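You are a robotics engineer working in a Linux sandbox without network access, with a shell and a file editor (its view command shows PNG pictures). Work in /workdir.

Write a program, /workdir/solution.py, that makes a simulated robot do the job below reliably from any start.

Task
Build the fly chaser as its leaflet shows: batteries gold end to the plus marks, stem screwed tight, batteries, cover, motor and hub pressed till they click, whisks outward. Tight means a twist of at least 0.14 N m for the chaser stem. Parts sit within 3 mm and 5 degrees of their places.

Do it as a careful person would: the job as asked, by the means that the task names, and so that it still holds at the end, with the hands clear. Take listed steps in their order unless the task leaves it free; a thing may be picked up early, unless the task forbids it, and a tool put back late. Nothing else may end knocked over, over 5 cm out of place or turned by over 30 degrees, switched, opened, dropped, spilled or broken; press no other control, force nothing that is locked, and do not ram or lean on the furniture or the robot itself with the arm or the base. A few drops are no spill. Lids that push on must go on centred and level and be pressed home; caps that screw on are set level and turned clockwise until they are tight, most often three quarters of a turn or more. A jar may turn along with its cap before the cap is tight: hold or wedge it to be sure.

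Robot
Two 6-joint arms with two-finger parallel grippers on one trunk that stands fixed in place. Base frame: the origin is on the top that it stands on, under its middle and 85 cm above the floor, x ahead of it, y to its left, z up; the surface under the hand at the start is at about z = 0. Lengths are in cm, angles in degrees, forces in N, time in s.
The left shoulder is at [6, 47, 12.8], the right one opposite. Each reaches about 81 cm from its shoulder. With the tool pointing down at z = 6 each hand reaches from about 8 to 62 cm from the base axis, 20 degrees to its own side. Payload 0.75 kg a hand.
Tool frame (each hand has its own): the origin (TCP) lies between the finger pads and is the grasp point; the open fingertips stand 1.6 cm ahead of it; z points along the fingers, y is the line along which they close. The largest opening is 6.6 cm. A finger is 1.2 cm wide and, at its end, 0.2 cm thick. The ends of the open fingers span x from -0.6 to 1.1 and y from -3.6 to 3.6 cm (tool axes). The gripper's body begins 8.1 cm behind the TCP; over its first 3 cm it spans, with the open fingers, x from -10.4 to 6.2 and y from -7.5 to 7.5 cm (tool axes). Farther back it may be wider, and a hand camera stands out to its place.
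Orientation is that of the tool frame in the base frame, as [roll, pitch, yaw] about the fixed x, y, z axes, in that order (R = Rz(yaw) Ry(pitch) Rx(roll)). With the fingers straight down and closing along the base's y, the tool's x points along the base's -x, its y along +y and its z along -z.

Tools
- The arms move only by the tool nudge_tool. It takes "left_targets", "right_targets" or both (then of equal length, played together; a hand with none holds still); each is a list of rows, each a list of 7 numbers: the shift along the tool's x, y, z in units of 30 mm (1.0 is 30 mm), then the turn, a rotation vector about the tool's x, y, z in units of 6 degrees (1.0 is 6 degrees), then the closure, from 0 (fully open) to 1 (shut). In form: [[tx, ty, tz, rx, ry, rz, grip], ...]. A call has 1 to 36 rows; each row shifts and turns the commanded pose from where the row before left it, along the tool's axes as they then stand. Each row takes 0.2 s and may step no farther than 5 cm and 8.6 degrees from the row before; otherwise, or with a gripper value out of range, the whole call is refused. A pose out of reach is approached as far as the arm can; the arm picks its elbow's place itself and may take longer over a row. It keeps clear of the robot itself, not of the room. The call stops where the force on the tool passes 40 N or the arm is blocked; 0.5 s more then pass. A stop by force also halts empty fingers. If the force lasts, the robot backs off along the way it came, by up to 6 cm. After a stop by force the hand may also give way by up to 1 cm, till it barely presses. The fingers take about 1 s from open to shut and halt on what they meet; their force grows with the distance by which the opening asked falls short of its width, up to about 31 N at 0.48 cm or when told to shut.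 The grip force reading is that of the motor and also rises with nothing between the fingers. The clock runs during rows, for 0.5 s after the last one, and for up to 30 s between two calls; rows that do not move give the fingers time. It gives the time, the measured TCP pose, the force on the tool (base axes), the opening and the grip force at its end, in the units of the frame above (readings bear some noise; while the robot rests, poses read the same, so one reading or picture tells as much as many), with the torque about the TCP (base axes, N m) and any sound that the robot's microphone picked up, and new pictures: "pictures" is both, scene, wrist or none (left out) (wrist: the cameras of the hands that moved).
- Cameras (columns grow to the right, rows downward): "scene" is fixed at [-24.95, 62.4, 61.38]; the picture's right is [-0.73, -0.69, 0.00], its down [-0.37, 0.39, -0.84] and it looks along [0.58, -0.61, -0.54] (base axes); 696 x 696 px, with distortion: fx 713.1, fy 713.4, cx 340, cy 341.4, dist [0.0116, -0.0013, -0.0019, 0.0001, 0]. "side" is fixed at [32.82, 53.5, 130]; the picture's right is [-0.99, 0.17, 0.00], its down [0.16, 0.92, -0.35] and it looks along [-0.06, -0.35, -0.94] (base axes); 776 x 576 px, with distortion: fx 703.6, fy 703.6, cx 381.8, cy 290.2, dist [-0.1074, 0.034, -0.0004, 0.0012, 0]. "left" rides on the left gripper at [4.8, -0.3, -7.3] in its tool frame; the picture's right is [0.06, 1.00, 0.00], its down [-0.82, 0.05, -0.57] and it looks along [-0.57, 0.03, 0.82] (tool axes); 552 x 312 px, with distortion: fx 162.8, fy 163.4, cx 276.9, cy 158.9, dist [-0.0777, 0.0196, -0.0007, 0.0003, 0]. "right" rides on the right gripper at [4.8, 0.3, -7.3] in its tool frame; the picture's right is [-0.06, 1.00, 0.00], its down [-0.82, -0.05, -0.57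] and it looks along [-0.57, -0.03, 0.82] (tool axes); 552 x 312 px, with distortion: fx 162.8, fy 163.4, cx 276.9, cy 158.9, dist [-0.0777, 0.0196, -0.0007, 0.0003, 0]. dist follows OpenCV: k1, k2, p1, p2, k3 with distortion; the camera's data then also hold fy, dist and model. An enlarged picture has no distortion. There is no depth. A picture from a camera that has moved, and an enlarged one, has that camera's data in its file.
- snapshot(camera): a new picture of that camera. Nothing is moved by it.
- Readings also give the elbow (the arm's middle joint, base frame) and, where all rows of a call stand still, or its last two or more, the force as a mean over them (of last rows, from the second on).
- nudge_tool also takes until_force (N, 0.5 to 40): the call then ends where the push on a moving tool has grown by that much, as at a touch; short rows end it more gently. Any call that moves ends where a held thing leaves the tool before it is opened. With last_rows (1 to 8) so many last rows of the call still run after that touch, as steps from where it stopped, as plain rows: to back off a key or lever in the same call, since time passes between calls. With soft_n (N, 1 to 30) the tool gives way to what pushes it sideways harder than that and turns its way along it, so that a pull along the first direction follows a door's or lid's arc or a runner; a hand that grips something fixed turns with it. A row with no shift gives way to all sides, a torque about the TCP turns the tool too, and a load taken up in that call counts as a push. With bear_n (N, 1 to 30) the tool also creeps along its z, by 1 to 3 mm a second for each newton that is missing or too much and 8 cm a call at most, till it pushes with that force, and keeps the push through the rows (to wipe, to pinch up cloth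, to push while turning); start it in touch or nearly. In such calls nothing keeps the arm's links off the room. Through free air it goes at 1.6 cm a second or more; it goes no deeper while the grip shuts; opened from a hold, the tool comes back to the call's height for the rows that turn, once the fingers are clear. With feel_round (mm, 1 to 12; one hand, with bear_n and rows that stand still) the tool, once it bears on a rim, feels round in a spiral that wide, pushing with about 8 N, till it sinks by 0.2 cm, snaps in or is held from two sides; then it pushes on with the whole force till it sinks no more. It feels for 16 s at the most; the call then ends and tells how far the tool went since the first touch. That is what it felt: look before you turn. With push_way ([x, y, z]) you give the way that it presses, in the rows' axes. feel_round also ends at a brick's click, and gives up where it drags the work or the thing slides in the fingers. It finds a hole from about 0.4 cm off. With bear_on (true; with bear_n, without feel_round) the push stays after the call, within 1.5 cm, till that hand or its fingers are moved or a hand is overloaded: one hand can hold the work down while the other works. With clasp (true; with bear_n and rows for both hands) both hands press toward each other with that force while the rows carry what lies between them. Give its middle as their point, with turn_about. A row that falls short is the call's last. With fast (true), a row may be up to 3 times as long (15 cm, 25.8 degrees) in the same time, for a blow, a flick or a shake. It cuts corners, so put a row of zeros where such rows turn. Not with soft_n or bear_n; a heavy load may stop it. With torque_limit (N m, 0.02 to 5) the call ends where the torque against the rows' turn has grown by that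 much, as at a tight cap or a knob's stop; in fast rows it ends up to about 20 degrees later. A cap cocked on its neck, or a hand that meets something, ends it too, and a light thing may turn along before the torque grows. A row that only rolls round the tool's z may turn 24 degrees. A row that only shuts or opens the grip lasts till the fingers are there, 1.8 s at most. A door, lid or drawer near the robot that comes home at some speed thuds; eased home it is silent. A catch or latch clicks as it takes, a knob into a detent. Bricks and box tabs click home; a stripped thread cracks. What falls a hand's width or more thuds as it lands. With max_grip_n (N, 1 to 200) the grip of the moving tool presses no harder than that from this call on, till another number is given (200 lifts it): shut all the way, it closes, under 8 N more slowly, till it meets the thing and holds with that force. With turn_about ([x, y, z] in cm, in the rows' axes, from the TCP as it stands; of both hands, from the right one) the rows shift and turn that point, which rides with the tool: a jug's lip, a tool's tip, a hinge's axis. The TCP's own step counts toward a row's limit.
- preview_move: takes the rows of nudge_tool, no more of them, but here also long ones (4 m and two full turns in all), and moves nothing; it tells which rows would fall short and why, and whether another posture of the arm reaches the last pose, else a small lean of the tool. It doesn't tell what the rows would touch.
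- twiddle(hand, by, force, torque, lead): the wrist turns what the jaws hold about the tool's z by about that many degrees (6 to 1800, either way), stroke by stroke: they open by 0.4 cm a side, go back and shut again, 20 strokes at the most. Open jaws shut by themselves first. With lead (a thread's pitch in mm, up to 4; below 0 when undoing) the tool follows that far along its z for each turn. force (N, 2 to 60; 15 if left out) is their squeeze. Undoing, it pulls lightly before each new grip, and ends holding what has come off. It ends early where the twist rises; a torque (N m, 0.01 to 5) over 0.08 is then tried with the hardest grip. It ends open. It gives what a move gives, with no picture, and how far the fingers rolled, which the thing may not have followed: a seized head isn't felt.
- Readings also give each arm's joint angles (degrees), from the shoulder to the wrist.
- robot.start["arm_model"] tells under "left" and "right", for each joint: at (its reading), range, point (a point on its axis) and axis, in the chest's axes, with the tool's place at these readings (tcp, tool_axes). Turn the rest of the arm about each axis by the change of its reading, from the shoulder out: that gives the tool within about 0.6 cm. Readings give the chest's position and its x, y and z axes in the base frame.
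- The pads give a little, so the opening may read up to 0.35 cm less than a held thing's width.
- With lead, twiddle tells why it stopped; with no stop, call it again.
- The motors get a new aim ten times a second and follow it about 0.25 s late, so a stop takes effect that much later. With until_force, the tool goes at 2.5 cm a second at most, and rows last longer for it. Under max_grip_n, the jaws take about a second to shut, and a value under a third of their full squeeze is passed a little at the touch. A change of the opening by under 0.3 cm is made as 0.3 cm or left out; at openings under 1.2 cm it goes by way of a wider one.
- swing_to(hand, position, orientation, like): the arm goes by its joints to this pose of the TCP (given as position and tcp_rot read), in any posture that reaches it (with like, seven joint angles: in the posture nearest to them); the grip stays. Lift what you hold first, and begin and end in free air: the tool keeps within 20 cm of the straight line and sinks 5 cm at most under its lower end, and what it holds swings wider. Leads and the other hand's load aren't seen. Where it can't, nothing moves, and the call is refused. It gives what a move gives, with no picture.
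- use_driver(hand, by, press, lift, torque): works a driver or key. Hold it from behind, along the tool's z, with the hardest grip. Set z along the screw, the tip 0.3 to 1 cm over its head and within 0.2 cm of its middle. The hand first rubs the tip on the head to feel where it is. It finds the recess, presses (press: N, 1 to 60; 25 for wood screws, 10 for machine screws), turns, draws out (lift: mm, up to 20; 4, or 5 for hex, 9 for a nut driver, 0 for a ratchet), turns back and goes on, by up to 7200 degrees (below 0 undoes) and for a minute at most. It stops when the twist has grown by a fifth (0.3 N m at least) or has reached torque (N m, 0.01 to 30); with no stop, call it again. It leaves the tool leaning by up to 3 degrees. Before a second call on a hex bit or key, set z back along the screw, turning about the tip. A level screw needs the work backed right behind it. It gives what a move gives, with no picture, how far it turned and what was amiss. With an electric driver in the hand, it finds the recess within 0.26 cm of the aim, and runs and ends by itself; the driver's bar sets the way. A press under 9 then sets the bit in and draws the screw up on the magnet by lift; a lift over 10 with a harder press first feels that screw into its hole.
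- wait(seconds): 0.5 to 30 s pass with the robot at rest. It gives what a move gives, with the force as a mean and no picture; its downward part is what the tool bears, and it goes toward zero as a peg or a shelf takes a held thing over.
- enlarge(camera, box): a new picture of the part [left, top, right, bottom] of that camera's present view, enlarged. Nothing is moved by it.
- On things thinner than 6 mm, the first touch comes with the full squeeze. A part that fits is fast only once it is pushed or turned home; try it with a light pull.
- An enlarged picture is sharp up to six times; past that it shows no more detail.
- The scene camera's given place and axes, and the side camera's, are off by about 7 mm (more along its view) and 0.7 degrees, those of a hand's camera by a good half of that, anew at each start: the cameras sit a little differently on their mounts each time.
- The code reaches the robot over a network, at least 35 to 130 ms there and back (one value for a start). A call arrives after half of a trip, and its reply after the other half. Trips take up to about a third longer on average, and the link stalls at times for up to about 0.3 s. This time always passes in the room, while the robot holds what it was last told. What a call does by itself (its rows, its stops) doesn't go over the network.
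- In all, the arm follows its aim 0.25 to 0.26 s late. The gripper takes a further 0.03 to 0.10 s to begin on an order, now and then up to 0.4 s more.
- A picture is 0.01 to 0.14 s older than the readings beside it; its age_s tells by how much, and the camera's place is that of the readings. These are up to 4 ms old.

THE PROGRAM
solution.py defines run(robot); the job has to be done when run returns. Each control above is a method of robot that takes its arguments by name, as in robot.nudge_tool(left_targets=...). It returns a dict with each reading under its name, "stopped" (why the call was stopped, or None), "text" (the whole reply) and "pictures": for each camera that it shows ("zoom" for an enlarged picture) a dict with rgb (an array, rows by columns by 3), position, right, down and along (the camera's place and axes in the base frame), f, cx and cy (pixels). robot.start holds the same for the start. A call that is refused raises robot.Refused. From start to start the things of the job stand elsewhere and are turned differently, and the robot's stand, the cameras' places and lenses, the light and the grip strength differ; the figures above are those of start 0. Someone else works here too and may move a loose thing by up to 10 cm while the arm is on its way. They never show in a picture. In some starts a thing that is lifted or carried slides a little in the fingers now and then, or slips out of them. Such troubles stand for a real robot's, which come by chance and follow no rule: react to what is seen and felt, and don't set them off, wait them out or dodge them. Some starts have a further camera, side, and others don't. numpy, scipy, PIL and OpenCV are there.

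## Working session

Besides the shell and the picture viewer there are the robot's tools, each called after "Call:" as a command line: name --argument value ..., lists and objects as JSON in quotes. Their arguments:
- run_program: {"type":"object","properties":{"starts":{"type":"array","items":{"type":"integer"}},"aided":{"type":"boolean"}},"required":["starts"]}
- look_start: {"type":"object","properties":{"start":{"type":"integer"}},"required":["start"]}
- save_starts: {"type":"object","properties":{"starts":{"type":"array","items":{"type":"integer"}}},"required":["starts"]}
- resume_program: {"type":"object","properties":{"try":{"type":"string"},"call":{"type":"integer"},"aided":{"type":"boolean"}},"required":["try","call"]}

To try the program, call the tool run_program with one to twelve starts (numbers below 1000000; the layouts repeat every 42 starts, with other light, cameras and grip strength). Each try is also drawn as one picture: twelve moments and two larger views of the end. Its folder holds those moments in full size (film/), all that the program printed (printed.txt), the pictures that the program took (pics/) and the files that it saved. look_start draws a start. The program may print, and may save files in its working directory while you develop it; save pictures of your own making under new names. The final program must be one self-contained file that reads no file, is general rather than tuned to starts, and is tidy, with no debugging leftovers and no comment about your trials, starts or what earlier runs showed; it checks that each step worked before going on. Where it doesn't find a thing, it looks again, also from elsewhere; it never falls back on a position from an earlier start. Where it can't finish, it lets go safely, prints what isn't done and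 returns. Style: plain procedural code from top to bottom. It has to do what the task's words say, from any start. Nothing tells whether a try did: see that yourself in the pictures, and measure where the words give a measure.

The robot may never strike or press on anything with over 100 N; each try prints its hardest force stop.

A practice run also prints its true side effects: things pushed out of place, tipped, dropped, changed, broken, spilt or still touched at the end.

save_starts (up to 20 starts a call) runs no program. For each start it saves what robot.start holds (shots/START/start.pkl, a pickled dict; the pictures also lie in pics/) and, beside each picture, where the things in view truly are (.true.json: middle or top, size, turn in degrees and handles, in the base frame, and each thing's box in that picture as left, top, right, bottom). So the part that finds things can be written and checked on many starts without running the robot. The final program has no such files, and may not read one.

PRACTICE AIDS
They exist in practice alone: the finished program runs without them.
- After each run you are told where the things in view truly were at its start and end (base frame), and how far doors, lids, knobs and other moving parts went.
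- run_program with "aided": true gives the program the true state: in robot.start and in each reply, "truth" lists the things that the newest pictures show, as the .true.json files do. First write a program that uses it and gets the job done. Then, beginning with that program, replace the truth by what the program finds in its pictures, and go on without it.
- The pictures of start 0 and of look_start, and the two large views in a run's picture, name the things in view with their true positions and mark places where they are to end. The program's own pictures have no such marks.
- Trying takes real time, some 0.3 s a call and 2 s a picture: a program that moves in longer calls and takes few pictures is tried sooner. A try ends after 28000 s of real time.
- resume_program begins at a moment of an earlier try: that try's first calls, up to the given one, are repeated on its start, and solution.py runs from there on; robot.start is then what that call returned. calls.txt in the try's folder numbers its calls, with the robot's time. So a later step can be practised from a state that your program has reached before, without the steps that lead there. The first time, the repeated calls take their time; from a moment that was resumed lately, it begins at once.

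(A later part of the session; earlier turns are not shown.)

```bash
cd /workdir; cat src/k_job.py src/j_hold.py
```

```text
# ---------------------------------------------------------------------------
# The job
# ---------------------------------------------------------------------------

STEPS = [(name, seat) for name, joint in JOINTS.items() for seat in joint['seats']]
MOST_TROUBLES = 14


def find_missing(views, any_way):
    """Adds the parts that are not known yet; places where a part was sought in vain come last.  Returns whether all are known."""
    for name in ('whisk', 'whisk', 'battery', 'battery', 'motor', 'hub', 'cover', 'stem'):
        if len(named(name)) < len(JOINTS[name]['seats']):
            found = list(islice(candidates(views, name, any_way), 1 + len(state['empty'])))
            found.sort(key=lambda body: sum(norm(middle_of(body) - place) < 1.5 for place in state['empty']))
            state['things'] += found[:1]
    note('found', *[f"{b['name']}{middle_of(b).round()}{b.get('match', 0):.2f}" for b in state['things'] if b['name'] in JOINTS and not b.get('fixed')])  # debug
    return sum(body['name'] in JOINTS for body in state['things']) == len(STEPS)


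def take_stock():
    """Calibrates the arms and finds the things on the table, keeping high above what is not known yet."""
    unknown = [zone((x, 90), 90, (0, z), name='unknown') for x, z in ((0, 15), (44, 24), (50, 28))]
    state['things'] = [make_body('table', np.eye(4)), make_body('trunk', np.eye(4))] + unknown
    for hand in HANDS:
        find_mount(hand)
    views = []
    for attempt in range(4):
        state['doubt'] = attempt
        try:
            if views:
                views += survey()
            else:
                views = calibrate(survey())
                state['things'] += furnish(views)
            if find_missing(views, attempt > 0):
                break
        except Trouble as trouble:
            print(f'survey: {trouble}')
            back_out()
    if not views:
        raise Trouble('the table was not made out')
    state['things'] = things_but(*unknown)


def find_chaser():
    """Finds the chaser afresh from a safe distance, as it may have been moved."""
    base, known = named('base')[0], state['things']
    solids = [(paint, apply(inv(base['T']) @ piece['T'], corners)) for piece in chaser() for paint, corners in piece['shape']['solids']]
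    whole, hand, views = dict(name='base', shape=make_shape(solids), T=base['T']), free_hand(base['T'][:3, 3]), []
    try:
        state['things'] = things_but(*chaser()) + [dict(whole, leeway=4)]
        park(OTHER[hand])
        grip(hand, FULL_OPENING)
        for _ in range(2):
            views.append(look_at(hand, skin_of(whole), [], views, (26, 34), (40, 80), 9))
        state['things'] = state['things'][:-1]
        match = best_fit(views, whole, [slid_pose(views, whole, 11, range(-48, 49, 8))], ((0.6, 0.6, 0.25), (0.7, 0.7, 3)), 14)
    finally:
        state['things'] = known
    note('chaser', match, gap(base['T'], whole['T']))  # debug
    if match > 0.45:
        put(base, whole['T'])


def look_again():
    """Surveys the table for the parts that are missing; after several looks in vain, for all loose ones."""
    known = state['things']
    try:
        state['things'] = known + [zone((0, 90), 90, (0, 15), name='unknown')]
        views = survey()
    finally:
        state['things'] = known
    if state['doubt'] % 4 == 3:
        state['things'] = things_but(*[body for body in known if body['name'] in JOINTS and not body.get('fixed')
                                       and refine(best_views(views, skin_of(body), 4), dict(body), 8, (0.3, 3), body) < 0.35])
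    find_missing(views, True)


def back_out():
    """Takes the hands, the empty ones first, away from whatever they have met or are near."""
    for hand in sorted(HANDS, key=lambda hand: state[hand]['held'] is not None):
        arm = state[hand]
        with suppress(Trouble):
            way_back = arm['came_from']
            relax(hand)
            if arm['held'] is not None and state['clicks']:
                arm['held']['trust'], arm['held'] = 2, None
            if arm['held'] is None and arm['closure'] == 1:
                grip(hand, opening(hand) + 1)
            if way_back is not None and strides(hand, posture(hand), way_back, 3) > 1:
                swing(hand, way_back)
        with suppress(Trouble):
            if room_at(hand, posture(hand), obstacles(hand)) < 2:
                withdraw(hand, -tool(hand)[:3, 2] if arm['held'] is None else Z)


def carry_on(hand, target, seats):
    """Takes a held part a step on: into its seat, to the other hand, or to a place where it can be taken better."""
    body, plan = state[hand]['held'], dict(NONE, way='relay')
    measure_held(hand)
    for way, about in WAYS.items():
        if about['cost'] + 8 < plan['cost']:
            step = way_on(hold_of(hand), body, list(target['T'] @ seats), way)
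            plan = cheapest([plan, dict(step, way=way, cost=step['cost'] + about['cost'])])
    note('carry', hand, plan['way'], plan['cost'])  # debug
    if plan['way'] == 'direct':
        set_in(hand, target, seats)
    elif plan['way'] == 'relay':
        lay_down(hand, plan.get('place'))
    else:
        hand_over(hand, plan)


def work_on(part, target, seats):
    """Looks at a part that lies or sits somewhere, and takes it or makes it fast.  Returns whether it is home.

    A part that was put in its seat has some trust: it takes two looks to believe that it is not there."""
    name, tries, shows = part['name'], part.get('tries', 0), inspect(part, target)
    aside, above, turned = misfit(part, target, seats[0])
    fast = part.get('tight') if name == 'stem' else state['clicks'] or tries > 3
    entered = shows and aside < (1.2 if fast else 0.45) and above < JOINTS[name]['entry'] - 0.15 and turned < (30 if name == 'whisk' else 12)
    part['trust'] = 2 if entered else max(part.get('trust', 0) - 1, 0)
    part['lost'] = not shows and not part['trust']
    if part['lost'] or part['trust'] == 1:
        raise Trouble(f'the {name} is not where it should be')
    if not entered:
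        pick_up(part, list(target['T'] @ seats))
        return False
    part['T'] = nearest_alike(part, target['T'] @ seats[0])
    if (fast or name == 'whisk') and above < 0.2 + 0.05 * tries and turned < (2.5 if name in ('motor', 'hub') else 4) + 0.6 * tries:
        if target['name'] == 'base':
            part['T'] = target['T'] @ seats[0]
        return True
    part['tries'] = tries
    if name == 'stem':
        screw_tight(part)
        find_chaser()
    else:
        press_home(part, target, seats[0])
    part['tries'] += 1
    return False


def next_part(name, place):
    """The loose part of a kind that is in its seat or else nearest to it, unless it gives trouble; if there is none, it is sought."""
    if all(body.get('fixed') for body in named(name)):
        look_again()
    loose = [body for body in named(name) if not body.get('fixed')]
    if not loose:
        raise Trouble(f'the {name} is not in sight')
    return min(loose, key=lambda body: (not body.get('trust'), body.get('troubles', 0) // 3, norm(middle_of(body) - place[:3, 3])))


def recover(place):
    """Gets the hands clear after trouble and finds again what may have moved; now and then it lays a held part down.

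    A part that slipped out right over its place may have dropped into it."""
    for body in [body for body in state['things'] if body.pop('slipped', False)]:
        if norm((body['T'] - place)[:3, 3]) < 4.5:
            body.update(trust=2, T=pose(body['T'][:3, :3], place[:3, 3] + 0.3 * Z))
        else:
            body['lost'] = True
    lost = [body for body in state['things'] if body.get('lost')]
    state.update(things=things_but(*lost), empty=state['empty'] + [middle_of(body) for body in lost])
    back_out()
    with suppress(NoWay):
        find_chaser()
        if holder() is not None and state['doubt'] % 3 == 0:
            lay_down(holder())
    if lost:
        look_again()


def mount(name, seat):
    """Gets a part home in a seat; after trouble it backs out, looks again and tries other ways."""
    target, part, troubled = named(JOINTS[name]['on'])[0], {}, False
    seats = np.array(hub_seats(target) if name == 'hub' else [seat])
    state.update(doubt=0, clicks=0, empty=[], failed=[])
    for _ in range(40):
        try:
            if troubled:
                recover(target['T'] @ seat)
                troubled = False
            if holder() is not None:
                carry_on(holder(), target, seats)
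            else:
                part = next_part(name, target['T'] @ seat)
                part['fixed'] = work_on(part, target, seats)
                if part['fixed']:
                    note('HOME', name, truth(name)); save_state(name + '_home')  # debug
                    return
            save_state(name)  # debug
        except Trouble as trouble:
            print(f'{name}: {trouble}')
            note('TROUBLE', trouble)  # debug
            troubled, state['doubt'], part['troubles'] = True, state['doubt'] + 1, part.get('troubles', 0) + 1
            if state['doubt'] > MOST_TROUBLES:
                break
    raise Trouble(f'the {name} is not home')


def run(robot):
    begin(robot)
    left_to_do = [name for name, _ in STEPS]
    try:
        take_stock()
        save_state('stock')  # debug
        for name, seat in STEPS:
            mount(name, seat)
            left_to_do.pop(0)
    except Trouble as trouble:
        print(f"Giving up: {trouble}. Not fitted: {', '.join(left_to_do)}.")
    back_out()
    with suppress(Trouble):
        if holder() is not None:
            lay_down(holder())
    for hand in HANDS:
        with suppress(Trouble):
            park(hand)
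    verdict()  # debug


# ---------------------------------------------------------------------------
# Taking and holding parts
# ---------------------------------------------------------------------------

def holder():
    return next((hand for hand in HANDS if state[hand]['held'] is not None), None)


def free_hand(point):
    """The empty hand that is nearest to a point."""
    return min(HANDS, key=lambda hand: (state[hand]['held'] is not None, norm(SHOULDER[hand] - point)))


def chaser():
    """The base and what sits on it."""
    return [body for body in state['things'] if body['name'] == 'base' or body.get('trust')]


def put(body, T):
    """Gives a thing a new pose.  The pieces of the chaser move together, but motor and hub turn only what is on them."""
    change, slide = T @ inv(body['T']), shift(T[:3, 3] - body['T'][:3, 3])
    level = body['T'][2, 3] if body['name'] in ('motor', 'hub') else -np.inf
    for piece in chaser() if any(body is piece for piece in chaser()) else [body]:
        piece['T'] = (change if piece['T'][2, 3] >= level else slide) @ piece['T']


def two_views(hand, body, steepness=(40, 85), most_hidden=0.35):
    """Close-ups of a part from two sides, and not along it if it is long."""
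    spans, views = np.ptp(body['shape']['points'], axis=0), []
    length = body['T'][:3, spans.argmax()] if spans.max() > 2.5 * np.median(spans) else None
    grip(hand, FULL_OPENING)
    for _ in range(2):
        views.append(look_at(hand, skin_of(body), solid_things(body), views, np.add((12, 18), 0.6 * spans.max()),
                             steepness, 2.2, length, most_hidden))
    return views


def best_fit(views, body, poses, doubt, reach, stands_for=None):
    """Fits a body from where it is thought to be and from other poses, and keeps the best.  Returns how well that matches."""
    trials = [dict(body, T=T) for T in [body['T'], *poses]]
    for trial, step in product(trials, (reach, 7)):
        trial['match'] = refine(views, trial, step, doubt, stands_for)
    body.update(max(trials, key=lambda trial: merit(trial) + 0.08 * abs(trial['proof']) * (trial is trials[0])))
    return body['match']


def likeliest(found):
    return [T for _, T in sorted(found, key=lambda guess: -guess[0])[:3]]


def inspect(body, target):
    """Looks at a part closely and finds its pose afresh, and those of its neighbours, the target's last.  False if it is not there."""
    hand, part, board = free_hand(middle_of(body)), dict(body), named('board')[0]
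    park(OTHER[hand])
    views = two_views(hand, body)
    lying = find_near(views, body['name'], middle_of(body), 2.0, PARTS[body['name']]['rests'], body)
    poses = [lying['T']] if lying else []
    if body.get('trust'):
        cocked = [body['T'] @ turn(by) for by in product((-10, 0, 10), range(-24, 25, 8), (-10, 0, 10))]
        poses += likeliest(search(views, body['shape'], cocked, np.vstack([disc_of(1.5, 0.3) + z * Z for z in (-0.5, 0, 0.5, 1)]), 0.2))
    if best_fit(views, part, poses, (0.5, 5), 14, body) < 0.45:
        return False
    note(vs(part))  # debug
    skin, slide = carried(part['T'], part['shape']['skin']), shift(*(part['T'] - body['T'])[:2, 3], 0)
    body['T'] = part['T']
    for other in things_but(body, *chaser()) + [target]:
        trial, poses = dict(other), [slide @ other['T']] if body.get('trust') and other is target else []
        if other['name'] in (*PARTS, 'board') and clearance(skin, [other]).min() < 3:
            if best_fit(views, trial, poses, (0.25, 0.02 if other is board else 1), 12, other) > 0.45 and trial['seen'] > 50:
                note('  by', other['name'], trial['match'], gap(other['T'], trial['T']))  # debug
                put(other, trial['T'])
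    body['T'] = part['T']
    lowest = min(corners_of(body), key=lambda corner: corner[2])
    level = min(board['T'][2, 3], lowest[2] - BOARD_Z * lies_over('board', lowest, 0.5))
    board['T'][2, 3] = named('table')[0]['T'][2, 3] = np.clip(level, -0.5, 0.5)
    return True


def fit_held(hand, views, leeway, pivots):
    """Finds how a part sits in the fingers; it may have slid between them or pivoted about their tips.  False if it does not show."""
    body, T = state[hand]['held'], tool(hand)
    part, pinch = dict(body), T @ shift(0.2, 0, 1.2)
    poses = [pinch @ turn(pivot * Y) @ inv(pinch) @ body['T'] for pivot in range(-pivots, pivots + 1, 5)]
    poses = likeliest(search(views, body['shape'], poses, disc_of(2.0, 0.2, (T[:3, 0], T[:3, 2])), 0.15 + leeway / 2))
    match = best_fit(views, part, poses, (np.add((0.2, 0, 0.2), leeway), (3, 5, 3), T[:3, :3]), 20, body)
    note('held', match, gap(inv(T) @ body['T'], inv(T) @ part['T']))  # debug
    if match > 0.4:
        body.update(T=part['T'], in_hand=inv(T) @ part['T'])
    return match > 0.4


def measure_from_aside(hand):
    """Finds how a part sits in the fingers with the camera of the other hand."""
    body = state[hand]['held']
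    if not fit_held(hand, two_views(OTHER[hand], body, (-20, 85), 0.6), 0.4, 90):
        raise Trouble(f"the {body['name']} does not show in the fingers")


def measure_held(hand):
    """Finds how a part sits in the fingers, with the hand's own camera if that shows it."""
    skin = skin_of(state[hand]['held'])
    near = norm(skin - tool(hand)[:3, 3]) < 6
    if not fit_held(hand, [close_up(hand, points, 1.5) for points in ([skin] if near.all() else [skin[near], skin])], 0.1, 40):
        measure_from_aside(hand)
        park(OTHER[hand])


def clear_posture(hand, T, away, near=None):
    """The posture with most room about it that the tool comes to from a pose by a straight and free way."""
    joints, fars = joints_for(hand, T, near), np.arange(2, 13)
    postures = joints_for(hand, np.array([shift(far * away) @ T for far in fars]), joints)
    postures = postures[np.cumprod((joint_room(postures) > 1) & (abs(postures - joints).max(1) < 60)) > 0]
    if not len(postures):
        raise NoWay('the place is out of reach')
    room = clearance(arm_balls(hand, postures, tool_balls(hand)), obstacles(hand))
    rest, fars = room[:, FINGERS:].min(1), fars[:len(room)]
    free = np.cumprod((rest > 0.8) | (np.diff(rest, prepend=rest[0]) > -0.05)) > 0
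    return postures[np.argmax((np.minimum(room.min(1), 2.2) - 0.03 * fars - 0.4 * np.maximum(BACK_OFF - fars, 0))[free])]


def approach(hand, T, away):
    """Travels to where the tool can glide to a pose against a way."""
    travel(hand, clear_posture(hand, T, away))


def withdraw(hand, away):
    """Glides along a way till the arm has room about it."""
    with suppress(NoWay):
        glide(hand, tool_at(hand, clear_posture(hand, tool(hand), away, posture(hand))), 1.0)


def reach_for(body, plan):
    """Brings a hand to a grasp, having checked on the way in that the part is where it was seen.  Returns the pose aimed at."""
    hand, T = plan['hand'], body['T'] @ plan['reach']
    grip(hand, plan['open'])
    approach(hand, T, -T[:3, 2])
    glide(hand, T @ shift(-3.2 * Z))
    skin, check = skin_of(body), dict(body)
    view = close_up(hand, skin[norm(skin - T[:3, 3]) < 7], 1.2)
    for reach in (24, 8):
        match = refine([view], check, reach, (0.2, 1.5), body)
    note('hover', match, check['seen'], gap(body['T'], check['T']))  # debug
    if match < 0.38 or norm(gap(T, check['T'] @ plan['reach'])[:3]) > 0.8:
        state['failed'].append(T)
        raise Trouble(f"the {body['name']} is not where it was seen")
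    T = check['T'] @ plan['reach']
    settle(hand, T @ shift(-1.8 * Z))
    if creep(hand, T, 1.5 * Z, T[:3, 2], 0.12, tries=4) > 0.4:
        state['failed'].append(T)
        raise Trouble(f"the fingers do not get at the {body['name']}")
    return T


def take(body, plan):
    hand, T = plan['hand'], reach_for(body, plan)
    in_hand = shift(gap(np.eye(4), inv(tool(hand)) @ T)[:3] * [1, 0, 1]) @ inv(plan['grasp'])
    grip(hand, 0)
    note('shut', opening(hand), state['reading'][hand + '_grip_force'])  # debug
    if not -0.33 < opening(hand) - plan['width'] < 0.3:
        grip(hand, plan['open'])
        state['failed'].append(T)
        raise Trouble(f"the fingers missed the {body['name']}")
    state[OTHER[hand]]['held'], state[hand]['held'], state['clicks'] = None, body, 0
    body.update(T=tool(hand) @ in_hand, in_hand=in_hand, width=plan['width'], seats=plan['seats'], tries=0)


def let_go(hand, spare=0.9):
    """Opens the fingers a little and draws them back."""
    state[hand]['held'] = None
    grip(hand, opening(hand) + spare)
    withdraw(hand, -tool(hand)[:3, 2])


def pick_up(body, goals):
    plan = choose_pick(body, goals)
    if np.isinf(plan['cost']):
        raise NoWay(f"no grasp brings the {body['name']} to its place")
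    note('plan', plan['hand'], plan['way'], plan['cost'], plan['grasp'][:3, 3], (body['T'] @ plan['reach'])[:3, 2], plan['width'], plan['open'] - plan['width'], 'lean' * (not np.allclose(plan['grasp'], plan['reach'])))  # debug
    park(OTHER[plan['hand']])
    take(body, plan)
    withdraw(plan['hand'], Z)


def hand_over(giver, meeting):
    """The other hand looks at the held part and takes it, and the giver draws back."""
    taker, body = OTHER[giver], state[giver]['held']
    note('meet', meeting['cost'], meeting['grasp'][:3, 3], meeting['grasp'][:3, 2])  # debug
    park(taker)
    travel(giver, meeting['posture'])
    before = body['in_hand']
    measure_held(giver)
    measure_from_aside(giver)
    change = gap(before @ meeting['grasp'], body['in_hand'] @ meeting['grasp'])
    T, bodies = (body['T'] @ meeting['grasp'])[None], things_but(body) + [arm_body(giver)]
    if norm(change[:3]) > 0.6 and np.isinf(work_costs(taker, T, -T[:, :3, 2], meeting['open'], bodies, 0.3)[0]):
        raise Trouble(f"the {body['name']} has slid in the fingers")
    take(body, meeting)
    let_go(giver, 1.3)
    park(giver)


def hold_of(hand):
    body = state[hand]['held']
    return dict(hand=hand, grasp=inv(body['in_hand']), width=body['width'], seats=body['seats'])


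def lay_down(hand, place=None):
    """Lays the held part on a place, or on any free one."""
    body = state[hand]['held']
    if place is None:
        place = cheapest(lay_places(hold_of(hand), body)).get('place')
    if place is None:
        raise NoWay(f"there is no place to lay the {body['name']} down")
    note('lay', place[:3, 3], place[:3, 2])  # debug
    park(OTHER[hand])
    approach(hand, place @ inv(body['in_hand']), Z)
    try:
        measure_held(hand)
    except Trouble:
        if holder() is None:
            raise
    T = place @ inv(body['in_hand'])
    settle(hand, shift(1.2 * Z) @ T)
    creep(hand, shift(-0.3 * Z) @ T, 1.5 * Z, -Z, 1, 0.4, 2)
    let_go(hand)
```

```bash
cd /workdir; cat src/j_seat.py src/e_move.py
```

```text
# ---------------------------------------------------------------------------
# Setting parts in their places
# ---------------------------------------------------------------------------

# For each part: what it goes on, its seats there, how far over a seat it begins to enter and is let go, the point that
# enters first, the space to watch as it does so, and the top that the fingertips press on: along which axes, and how far apart.
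JOINTS = dict(
    battery=dict(on='base', seats=[shift(HOLDER_X, k * CELL_Y, 3.28) for k in BOTH], entry=1.2, rests=0.2, tip=(0, 0, 0),
                 space=box(3.5, 2, (-1, 3)), top=0.65, spans=[(Y, 0.6)]),
    cover=dict(on='base', seats=[shift(HOLDER_X, 0, DECK_Z)], entry=2.01, rests=0.2, tip=(0, 0, 0),
               space=box(4, 3.6, (0, 5.5)), top=3.86, spans=[(X, 2.8), (Y, 0.4, 1)]),
    stem=dict(on='base', seats=[shift(STUD_X, 0, 2.55)], entry=1.3, rests=0.65, tip=(0, 0, 0), space=box(2, 2, (-1, 4.5)), top=10.2),
    motor=dict(on='stem', seats=[shift(0, 0, 12)], entry=1.4, rests=0.45, tip=(0, 0, 0),
               space=box(1.8, 1.8, (-3.5, 7.5)), top=4.48, spans=[(Y, 2.2)]),
    hub=dict(on='motor', seats=[shift(0, 0, 4.48)], entry=1.2, rests=0.2, tip=(0, 0, 0),
             space=box(2.7, 1.7, (-3, 4)), top=1.59, spans=[(X, 2.6), (Y, 1.1, 2)]),
    whisk=dict(on='hub', seats=[turn(a * Z) @ shift(SOCKET_X, 0, 1.59) for a in (0, 180)], entry=1.21, rests=0, tip=(0, 0, -1.2),
               space=box((-4.5, 3), 1.5, (-2.5, 4)), top=1.6, spans=[(Y, 0.5), (X, 0.5, 1)]))


def hub_seats(motor):
    """The hub may sit at any turn: these are the seats at which the whisks, which lie to the left, go on best."""
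    whisk, family = make_body('whisk', np.eye(4)), GRASPS['whisk'][0]
    seats = JOINTS['hub']['seats'][0] @ hinge(2, np.arange(0, 180, 15))
    sockets = (motor['T'] @ seats[:, None] @ np.array(JOINTS['whisk']['seats'])).reshape(-1, 4, 4)
    costs = [(seat_costs(hand, whisk, sockets, family['poses'], family['width'])[0] + family['costs']).min(1) for hand in HANDS]
    room = clearance(carried(sockets, whisk['shape']['skin']), things_but(*chaser()), 8).min(1)
    costs = (np.minimum(np.minimum(costs[0], costs[1] + 15), 50) + 3 * (8 - room)).reshape(-1, 2).sum(1)
    note('hub seats', costs)  # debug
    return list(seats[costs <= max(costs.min() + 2, np.sort(costs)[2])])


def place_watcher(hand, points):
    """Puts the other hand's camera where it sees these points from the side; False if there is no such place."""
    own = dict(T=lens(hand, tool(hand))['T'])
    with suppress(NoWay):
        grip(OTHER[hand], FULL_OPENING)
        look_at(OTHER[hand], points, [], [own], (13, 24), (8, 45), across=np.cross(tool(hand)[:3, 1], Z), most_hidden=0.6)
        return True
    return False


def compare(hand, target, points, watched, reach, doubt):
    """Measures the held part and what it goes on in the same pictures."""
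    part, T = state[hand]['held'], tool(hand)
    views, rigs = [close_up(hand, points, 0.6)], []
    if watched:
        view = close_up(OTHER[hand], points, 1.0)
        view['rig'] = dict(T=view['T'], info=spread(0.4, 0.25))
        views, rigs = views + [view], [view['rig']]
    held = dict(shape=part['shape'], T=part['T'], prior=part['T'], info=spread((0.15, 0.05, 0.15), (1, 2.5, 1), T[:3, :3]))
    fixed = dict(shape=target['shape'], T=target['T'], prior=target['T'], info=spread(*doubt))
    for step in (reach, 9):
        lines = fit(views, [held, fixed] + surroundings(part, target), step, rigs)
    note('cmp', held['match'], fixed['match'], 'held', gap(inv(T) @ part['T'], inv(T) @ held['T']), 'on', gap(target['T'], fixed['T']))  # debug
    dump(views, lines)  # debug
    if held['match'] < 0.4 or (fixed['match'] < 0.4 and (watched or fixed['seen'] > 60)):
        raise Trouble(f"the {part['name']} and the {target['name']} do not show as they should")
    part.update(T=held['T'], in_hand=inv(tool(hand)) @ held['T'])
    put(target, fixed['T'])


def nearest_alike(part, place):
    """Of the poses in which a part looks the same, the one that is turned least from a place."""
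    return max(part['T'] @ ALIKE[part['name']], key=lambda T: np.trace(T[:3, :3].T @ place[:3, :3]))


def misfit(part, target, seat):
    """How far a part's tip is beside and over a seat, and by how many degrees the part is turned from it."""
    tip, place = JOINTS[part['name']]['tip'], target['T'] @ seat
    miss = (apply(part['T'], tip) - apply(place, tip)) @ target['T'][:3, :3]
    axes = dict(battery=[0], cover=[0, 2], whisk=[0, 2]).get(part['name'], [2])
    turned = max(angle(nearest_alike(part, place)[:3, k], place[:3, k]) for k in axes)
    note('misfit', miss, turned)  # debug
    return norm(miss[:2]), miss[2], turned


def push(hand, T, point, way, most, step=3):
    """Presses along a way with a force that grows by steps till something clicks, or the tool gets as far as pose T.

    The fingers keep a part level along the line that joins them; across that line it may tip, so there the wrist steers."""
    clicks, across = state['clicks'], unit(np.cross(T[:3, 1], way))
    for k in range(3 * most // step):
        miss = miss_of(hand, T, point)[:3]
        if k % 3 == 0: note('push', miss_of(hand, T, point), force_on(hand))  # debug
        if state['clicks'] > clicks or miss @ way < 0 or state['reading']['stopped']:
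            break
        if k % 3 == 0:
            lean(hand, step * way, point, max(10 // step, 1))
        elif abs(miss @ across) > 0.06:
            send(hand, [command_of(hand) + steering(hand, point, way, 0.8 * np.clip(miss @ across, -0.4, 0.4) * across)], may_stop=True)
    relax(hand)


def set_in(hand, target, seats):
    """Lowers the held part into one of its seats on the target, watching from two sides, and lets go of it."""
    part = state[hand]['held']
    joint = JOINTS[part['name']]
    entry, way = joint['entry'], -target['T'][:3, 2]
    costs, goals = seat_costs(hand, part, target['T'] @ seats, inv(part['in_hand'])[None], part['width'])
    seat = inv(target['T']) @ goals[costs.argmin()]

    def over(height):
        return target['T'] @ shift(height * Z) @ seat @ inv(part['in_hand']), apply(part['in_hand'], joint['tip'])

    park(OTHER[hand])
    approach(hand, over(entry + 0.5)[0], Z)
    measure_held(hand)
    glide(hand, over(entry + 2.2)[0])
    compare(hand, target, apply(target['T'] @ seat, joint['space']), False, 24, (0.3, 1))
    points = apply(target['T'] @ seat, joint['space'])
    watched = place_watcher(hand, points)
    compare(hand, target, points, watched, 24, (0.4, 1.5))
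    for _ in range(4):
        settle(hand, *over(entry + 1.1))
        compare(hand, target, points, watched, 14, (0.1, 0.5))
        creep(hand, *over(entry + 0.3), way, 0.07, tries=6)
        creep(hand, *over(entry - 0.5), way, 1)
        compare(hand, target, points, watched, 20, (0.1, 0.5))
        aside, above, turned = misfit(part, target, seat)
        if state['clicks'] or aside < 0.2 and above < entry - 0.25 and turned < 6:
            break
        glide(hand, shift(-2 * way) @ tool(hand), 0.5)
        measure_held(hand)
    else:
        raise Trouble(f"the {part['name']} does not go in")
    creep(hand, *over(joint['rests']), way, 1, 0.5, 2)
    if part['name'] in ('battery', 'cover') and angle(tool(hand)[:3, 2], way) < 30 and not state['clicks']:
        push(hand, *over(-0.35), way, 24)
    relax(hand)
    part['trust'] = 2
    let_go(hand)


def reach_top(part, families):
    """Brings the hand that does it best down on the top of a part in its seat, as if the part stood straight.  Returns that hand."""
    seen, top = part['T'], JOINTS[part['name']]['top'] * Z
    part['T'] = straight = pose(frames(seen[:3, 0], named('base')[0]['T'][:3, 2]), apply(seen, top)) @ shift(-top)
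    plan = cheapest(plan for hand, family in product(HANDS, families) for plan in picks(hand, part, family))
    part['T'] = seen
    if np.isinf(plan['cost']):
        raise NoWay(f"no hand gets at the top of the {part['name']}")
    plan.update(reach=inv(seen) @ straight @ plan['reach'], open=plan['open'] if plan['seats'] else plan['width'])
    note('top', plan['hand'], plan['cost'], plan['width'], (seen @ plan['reach'])[:3, 2])  # debug
    park(OTHER[plan['hand']])
    reach_for(part, plan)
    return plan['hand']


def press_home(part, target, seat):
    """Presses a part into its seat with the fingertips: lightly if it has only to be righted, and briskly if it is stubborn."""
    name, top = part['name'], JOINTS[part['name']]['top']
    hand = reach_top(part, [presses(top, *span) for span in JOINTS[name]['spans']])
    place = named('stem')[0]['T'] @ JOINTS['motor']['seats'][0] @ seat if name == 'hub' else target['T'] @ seat
    T, way = shift(apply(place, top * Z) - apply(part['T'], top * Z)) @ tool(hand), -place[:3, 2]
    most, step = (3, 3) if name == 'whisk' else (18, 3) if state['clicks'] else (42, 3) if part['tries'] < 2 else (56, 14)
    creep(hand, shift(0.4 * way) @ tool(hand), FINGERTIP, way, 1, 0.3, 1)
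    push(hand, shift(1.2 * way) @ T, FINGERTIP, way, most, step)
    withdraw(hand, Z)


def roll(hand, by, pace=20, **options):
    """Rolls the wrist alone, clockwise as the fingers point.  Returns the twist that it then bears, in N m."""
    commands = command_of(hand) + np.linspace(0, by * SIGNS[hand] * np.eye(6)[5], int(abs(by) / pace) + 2)[1:]
    return -np.array(send(hand, commands, **options)[hand + '_ft_torque']) @ tool(hand)[:3, 2]


def screw_tight(stem):
    """Turns the stem stroke by stroke till it stops, then twists on till the wrist's torque shows that it is tight.

    A stem that has stopped before is first eased back.  If the base turns along, the hand also presses it down."""
    hand, idle, stops = reach_top(stem, [grasps([JOINTS['stem']['top'] * Z], -Z, Y, 2.18, 1.2, seats=True, aside=0)]), [], 0
    for stroke in range(-1 if stem.pop('tight', False) else 0, 14):
        roll(hand, (100 if stroke < 0 else -110) - command_of(hand)[5] * SIGNS[hand][5])
        idle += [roll(hand, 2), roll(hand, 2)]
        grip(hand, 0)
        if abs(opening(hand) - 2.1) > 0.3 or stops > 2:
            break
        if stops:
            lean(hand, -12 * Z, 0 * Z)
        roll(hand, -210 if stroke < 0 else 210, 6, **dict(torque_limit=0.1, may_stop=True) if stroke >= 0 else {})
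        stops += bool(state['reading']['stopped'])
        for _ in range(12 if state['reading']['stopped'] else int(stroke >= 0)):
            twist = roll(hand, 1.5) - np.median(idle)
            note('twist', twist, np.median(idle), tool(hand)[:3, 3], F(hand), command_of(hand)[5])  # debug
            stem['tight'] = twist > 0.2
            if stem['tight']:
                break
        grip(hand, 3.6)
        if stem.get('tight'):
            break
    let_go(hand)


# ---------------------------------------------------------------------------
# Moving.  Poses and postures are the true ones: the readings plus the offsets found by calibration.
# ---------------------------------------------------------------------------

STICTION = np.array([0.24, 0.58, 0.46, 0.12, 0.08, 0.3])
STIFFNESS = np.array([1.2, 3.7, 3.2, 1.1, 1.3, 0.4])
NIMBLE = np.array([0.1, 0.08, 0.2, 1, 1, 0])
DOWN = rot(180 * Y)
HOME = {hand: joints_for(hand, pose(DOWN, (24, 0.8 * SHOULDER[hand][1], 30))) for hand in HANDS}
state = {}


class Trouble(Exception):
    """A step did not work."""


class NoWay(Trouble):
    """A move was not begun, as no way was found for it."""


def begin(robot):
    state.clear()
    state.update(robot=robot, reading=robot.start, stirred=False, doubt=0, clicks=0, things=[], empty=[], failed=[], random=np.random.default_rng(0))
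    for hand in HANDS:
        state[hand] = dict(offsets=np.zeros(6), seat=MOUNTS[hand], mount=MOUNTS[hand], closure=0.0, held=None, command=None,
                           way=np.zeros(6), came_from=None)


def read_tool(hand):
    reading = state['reading']
    return pose(Rotation.from_euler('xyz', reading[hand + '_tcp_rot'], degrees=True).as_matrix(), reading[hand + '_position'])


def read_joints(hand):
    """The joint readings, sharpened by the finer reading of the tool's place."""
    joints = np.delete(state['reading'][hand + '_joint angles'], 2)
    miss = read_tool(hand)[:3, 3] - tool_at(hand, joints)[:3, 3]
    return joints + np.linalg.lstsq(jacobian(hand, joints)[:3], miss, rcond=0.05)[0]


def jacobian(hand, joints, point=(0, 0, 0)):
    """The shift of a point on the tool, and the tool's turn, per degree of each joint."""
    T = tool_at(hand, joints) @ shift(point)
    return np.column_stack([gap(T, near @ shift(point)) for near in tool_at(hand, joints + 0.01 * np.eye(6))]) / 0.01


def posture(hand):
    return read_joints(hand) + state[hand]['offsets']


def tool(hand):
    return tool_at(hand, posture(hand))


def opening(hand):
    return state['reading'][hand + '_opening']


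def clicked(reply):
    return 'snap' in (reply.get('heard') or '')


def call(control, commands=None, may_stop=False, **arguments):
    """Uses a control of the robot and keeps the readings, the arms' commands and the places of held things up to date."""
    before, commands = {hand: read_joints(hand) for hand in HANDS}, commands or {}
    try:
        reply = getattr(state['robot'], control)(**arguments)
    except state['robot'].Refused as refusal:
        raise NoWay(f'the robot refused: {refusal}')
    stopped = reply['stopped'] or ''
    state.update(reading=reply, stirred=control != 'wait', clicks=state['clicks'] + clicked(reply))
    if reply['stopped'] or reply.get('heard'): note(control, extra(reply))  # debug
    for hand in HANDS:
        arm, went = state[hand], read_joints(hand) - before[hand]
        arm['way'] = np.where(abs(went) > 0.12, np.sign(went), arm['way'])
        arm['command'] = None if stopped else commands.get(hand, arm['command'])
        if hand in commands:
            arm['came_from'] = before[hand] + arm['offsets'] if 'force' in stopped and not may_stop else None
    for hand in HANDS:
        body = state[hand]['held']
        if body is not None:
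            body['T'] = tool(hand) @ body['in_hand']
            if opening(hand) < body['width'] - 0.7 or f'({hand} hand): the held thing left' in stopped:
                state[hand]['held'], body['slipped'] = None, True
                raise Trouble(f"the {body['name']} slipped out of the fingers")
    if stopped and not may_stop:
        raise Trouble(stopped.split(';')[0])
    return reply


def sag(hand, joints):
    """How far the arm's weight pulls each joint off its command."""
    return 1.18 * jacobian(hand, joints, -HAND_LENGTH * Z)[2] + 1.05 * jacobian(hand, joints)[2] * [0, 0, 0, 1, 1, 0]


def swing(hand, joints):
    """Goes to a posture along a straight line in joint space; by rows where the robot might choose another posture."""
    now = posture(hand)
    command = joints - state[hand]['offsets'] + sag(hand, joints) + STICTION * np.clip(joints - now, -1, 1)
    T = tool_at(hand, command)
    if min(joints[4], now[4]) > 10 and abs(joints[3]) < 100:
        with suppress(NoWay):
            return call('swing_to', {hand: command}, hand=hand, position=T[:3, 3].tolist(), like=np.insert(command, 2, 0).tolist(),
                        orientation=Rotation.from_matrix(T[:3, :3]).as_euler('xyz', degrees=True).tolist())
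    poses = tool_at(hand, np.linspace(command_of(hand), command, 13))
    count = int(12 * max(max(norm(step[:3]) / 3.5, norm(step[3:]) / 7) for step in map(gap, poses, poses[1:]))) + 2
    for commands in np.array_split(np.linspace(command_of(hand), command, count + 1)[1:], count // 36 + 1):
        send(hand, commands)


def command_of(hand):
    """The joint angles that the arm is told to hold; after a stop they are the measured ones."""
    if state[hand]['command'] is None:
        state[hand]['command'] = read_joints(hand)
    return state[hand]['command']


def send(hand, commands, **options):
    """Runs through commanded joint angles, one row for each."""
    arm = state[hand]
    poses = tool_at(hand, np.vstack([command_of(hand), commands]))
    rows = [[*(D[:3, 3] / 3).tolist(), *(rotvec(D) / 6).tolist(), arm['closure']] for D in inv(poses[:-1]) @ poses[1:]]
    arm['way'] = np.clip(arm['way'] + (commands[-1] - arm['command']) / STICTION, -1, 1)
    return call('nudge_tool', {hand: commands[-1]}, pictures='none', **{hand + '_targets': rows}, **options)


def follow(hand, postures, **options):
    """Follows postures closely: each joint's command leads by its stiction in the way that it is going."""
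    arm = state[hand]
    now = last = posture(hand)
    way, commands = arm['way'], []
    for joints in postures:
        going = abs(joints - last) > 0.08
        way, last = np.where(going, np.sign(joints - last), way), np.where(going, joints, last)
        commands.append(command_of(hand) + joints - now + STICTION * (way - arm['way']))
    return send(hand, np.array(commands), **options)


def lean(hand, force, point, rows=4):
    """Adds a force, in N, to what a point on the tool presses with: each joint is strained by its share."""
    torques = np.degrees(force @ jacobian(hand, posture(hand), point)[:3]) / 100
    return send(hand, command_of(hand) + np.linspace(0, torques / STIFFNESS, rows + 1)[1:], may_stop=True)


def relax(hand):
    """Takes the strain out of an arm that presses or pulls."""
    if state[hand]['command'] is not None:
        joints = read_joints(hand)
        send(hand, np.linspace(state[hand]['command'], joints + sag(hand, joints), 5)[1:], may_stop=True)
        state[hand]['way'] = np.zeros(6)


def line_of(A, B, pace):
    """Evenly spaced poses from A, which is left out, to B."""
    step = gap(A, B)
    count = int(min(max(norm(step[:3]) / pace, norm(step[3:]) / 6), 35)) + 1
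    return np.array([moved(A, step * k / count) for k in range(1, count + 1)])


def glide(hand, T, pace=1.5, **options):
    """Moves the tool along a straight line, by so many cm a row."""
    postures = joints_for(hand, line_of(tool(hand), T, pace), posture(hand))
    if joint_room(postures).min() < 0:
        raise NoWay('the way is out of reach')
    return follow(hand, postures, **options)


def miss_of(hand, T, point):
    return gap(tool(hand) @ shift(point), T @ shift(point))


def settle(hand, T, point=(0, 0, 0), within=0.15):
    """Glides to a pose and makes up for what the soft joints fall short by."""
    glide(hand, T, 0.8)
    for _ in range(3):
        miss = miss_of(hand, T, point)
        if norm(miss[:3]) < 2 * within and norm(miss[3:]) < 0.9:
            break
        follow(hand, [joints_for(hand, T, posture(hand))])


def force_on(hand):
    return np.array(state['reading'][hand + '_force'])


def steering(hand, point, way, by):
    """The turns of the light joints that shift a point on the tool by so much across a way."""
    J = (np.eye(3) - np.outer(way, way)) @ jacobian(hand, posture(hand), point)[:3]
    return NIMBLE * np.linalg.lstsq(J * NIMBLE, by)[0]


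def creep(hand, T, point, way, within, most=0.8, tries=8):
    """Inches along a way till a point on the tool is as far as at pose T, while the light wrist joints steer it.

    The command runs only so many cm ahead of the tool, and no farther once the tool bears on something;
    so many more steps may only steer.  Returns by how much the point falls short."""
    across, lead, idle = np.eye(3) - np.outer(way, way), 0.0, force_on(hand)
    miss = miss_of(hand, T, point)[:3]
    while tries > 0 and (miss @ way > 0.08 or norm(across @ miss) > within):
        bearing = (idle - force_on(hand)) @ way > 8
        stride = 0.2 if miss @ way > 0.08 and lead < most and not bearing else 0.0
        step = np.linalg.solve(jacobian(hand, posture(hand), point), np.r_[stride * way, 0, 0, 0])
        if norm(across @ miss) > 0.06 or not stride:
            step += steering(hand, point, way, 0.6 * unit(across @ miss) * min(norm(across @ miss), 0.3))
        trace.append((round(miss @ way * 100), *(across @ miss * 100)[:2].round().astype(int).tolist(), (idle - force_on(hand)) @ way))  # debug
        send(hand, [command_of(hand) + step])
        before, miss = miss, miss_of(hand, T, point)[:3]
        lead, tries = max(lead + stride + (miss - before) @ way, 0), tries - (0.1 if stride else 2 if bearing else 1)
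    note('creep', *['%d:%d,%d/%d' % t for t in trace], miss); trace.clear()  # debug
    return miss @ way


def grip(hand, width):
    arm = state[hand]
    arm['closure'] = float(np.clip(1 - width / FULL_OPENING, 0, 1))
    return call('nudge_tool', pictures='none', **{hand + '_targets': [[0.0] * 6 + [arm['closure']]]})


def things_but(*left_out):
    return [body for body in state['things'] if not any(body is other for other in left_out)]


def arm_body(hand):
    return dict(balls=arm_balls(hand, posture(hand), hand_balls(opening(hand))))


def obstacles(hand, *left_out):
    return things_but(state[hand]['held'], *left_out) + [arm_body(OTHER[hand])]


def tool_balls(hand):
    balls, held = hand_balls(opening(hand)), state[hand]['held']
    return balls if held is None else np.vstack([balls, carried(held['in_hand'], held['shape']['skin'])])


def room_at(hand, postures, bodies, balls=None):
    """The clearance of the arm, and of what it holds, at postures."""
    return clearance(arm_balls(hand, postures, tool_balls(hand) if balls is None else balls), bodies).min(-1)


def strides(hand, a, b, length):
    """How many pieces a joint move must be cut into for no part of the arm to go farther than a length in each."""
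    return int(abs(b - a) @ [0.9, 0.9, 0.7, 0.3, 0.4, 0.22] / length) + 1


def route(hand, goal, margin=2.8):
    """Postures, joined by straight joint moves, that lead clear of everything to the goal."""
    start, bodies, balls = posture(hand), obstacles(hand), tool_balls(hand)
    ends = room_at(hand, np.array([start, goal]), bodies, balls)
    for count in (0, 30, 120, 300) if ends[1] > 0.2 else ():
        seeds = np.array([start, goal, (start + goal) / 2, HOME[hand]])
        vias = seeds[np.arange(count) % 4] + state['random'].normal(size=(count, 6)) * [14, 14, 14, 25, 25, 25] - [0, 10, 0, 0, 0, 0]
        vias = vias[(joint_room(vias) > 3) & (vias[:, 2] < 140) & (tool_at(hand, vias)[:, 0, 3] > 12)]
        nodes = np.vstack([start, goal, vias[room_at(hand, vias, bodies, balls) > margin] if count else vias])
        cost = cdist(*[nodes * [1, 1, 1, 0.5, 0.6, 0.3]] * 2) + 20
        free = set()
        for _ in range(150):
            far, before = dijkstra(cost, indices=1, return_predecessors=True)
            if np.isinf(far[0]):
                break
            path = [0]
            while path[-1] != 1:
                path.append(before[path[-1]])
            for a, b in zip(path, path[1:]):
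                if (a, b) not in free:
                    way = np.linspace(nodes[a], nodes[b], strides(hand, nodes[a], nodes[b], 3) + 1)
                    apart = norm(tool_at(hand, way)[:, None, :3, 3] - tool_at(hand, nodes[:2])[:, :3, 3])
                    needed = np.minimum((ends - 0.3 + 0.15 * apart).min(1), margin)
                    if (room_at(hand, way, bodies, balls) < needed).any():
                        cost[a, b] = cost[b, a] = np.inf
                        break
                    free.add((a, b))
            else:
                return nodes[path]
    raise NoWay(f'no free way for the {hand} arm')


def travel(hand, goal):
    """Takes the arm to a posture by a free way."""
    path = route(hand, goal)
    for a, b in zip(path, path[1:]):
        places = tool_at(hand, np.linspace(a, b, 9))[:, :3, 3]
        count = int(max(norm(np.diff(places, axis=0)).sum() / 28, (places[[0, -1], 2].min() - places[:, 2].min()) / 2.5)) + 1
        for joints in np.linspace(a, b, count + 1)[1:]:
            swing(hand, joints)


def park(hand):
    if abs(posture(hand) - HOME[hand]).max() > 4:
        travel(hand, HOME[hand])
```

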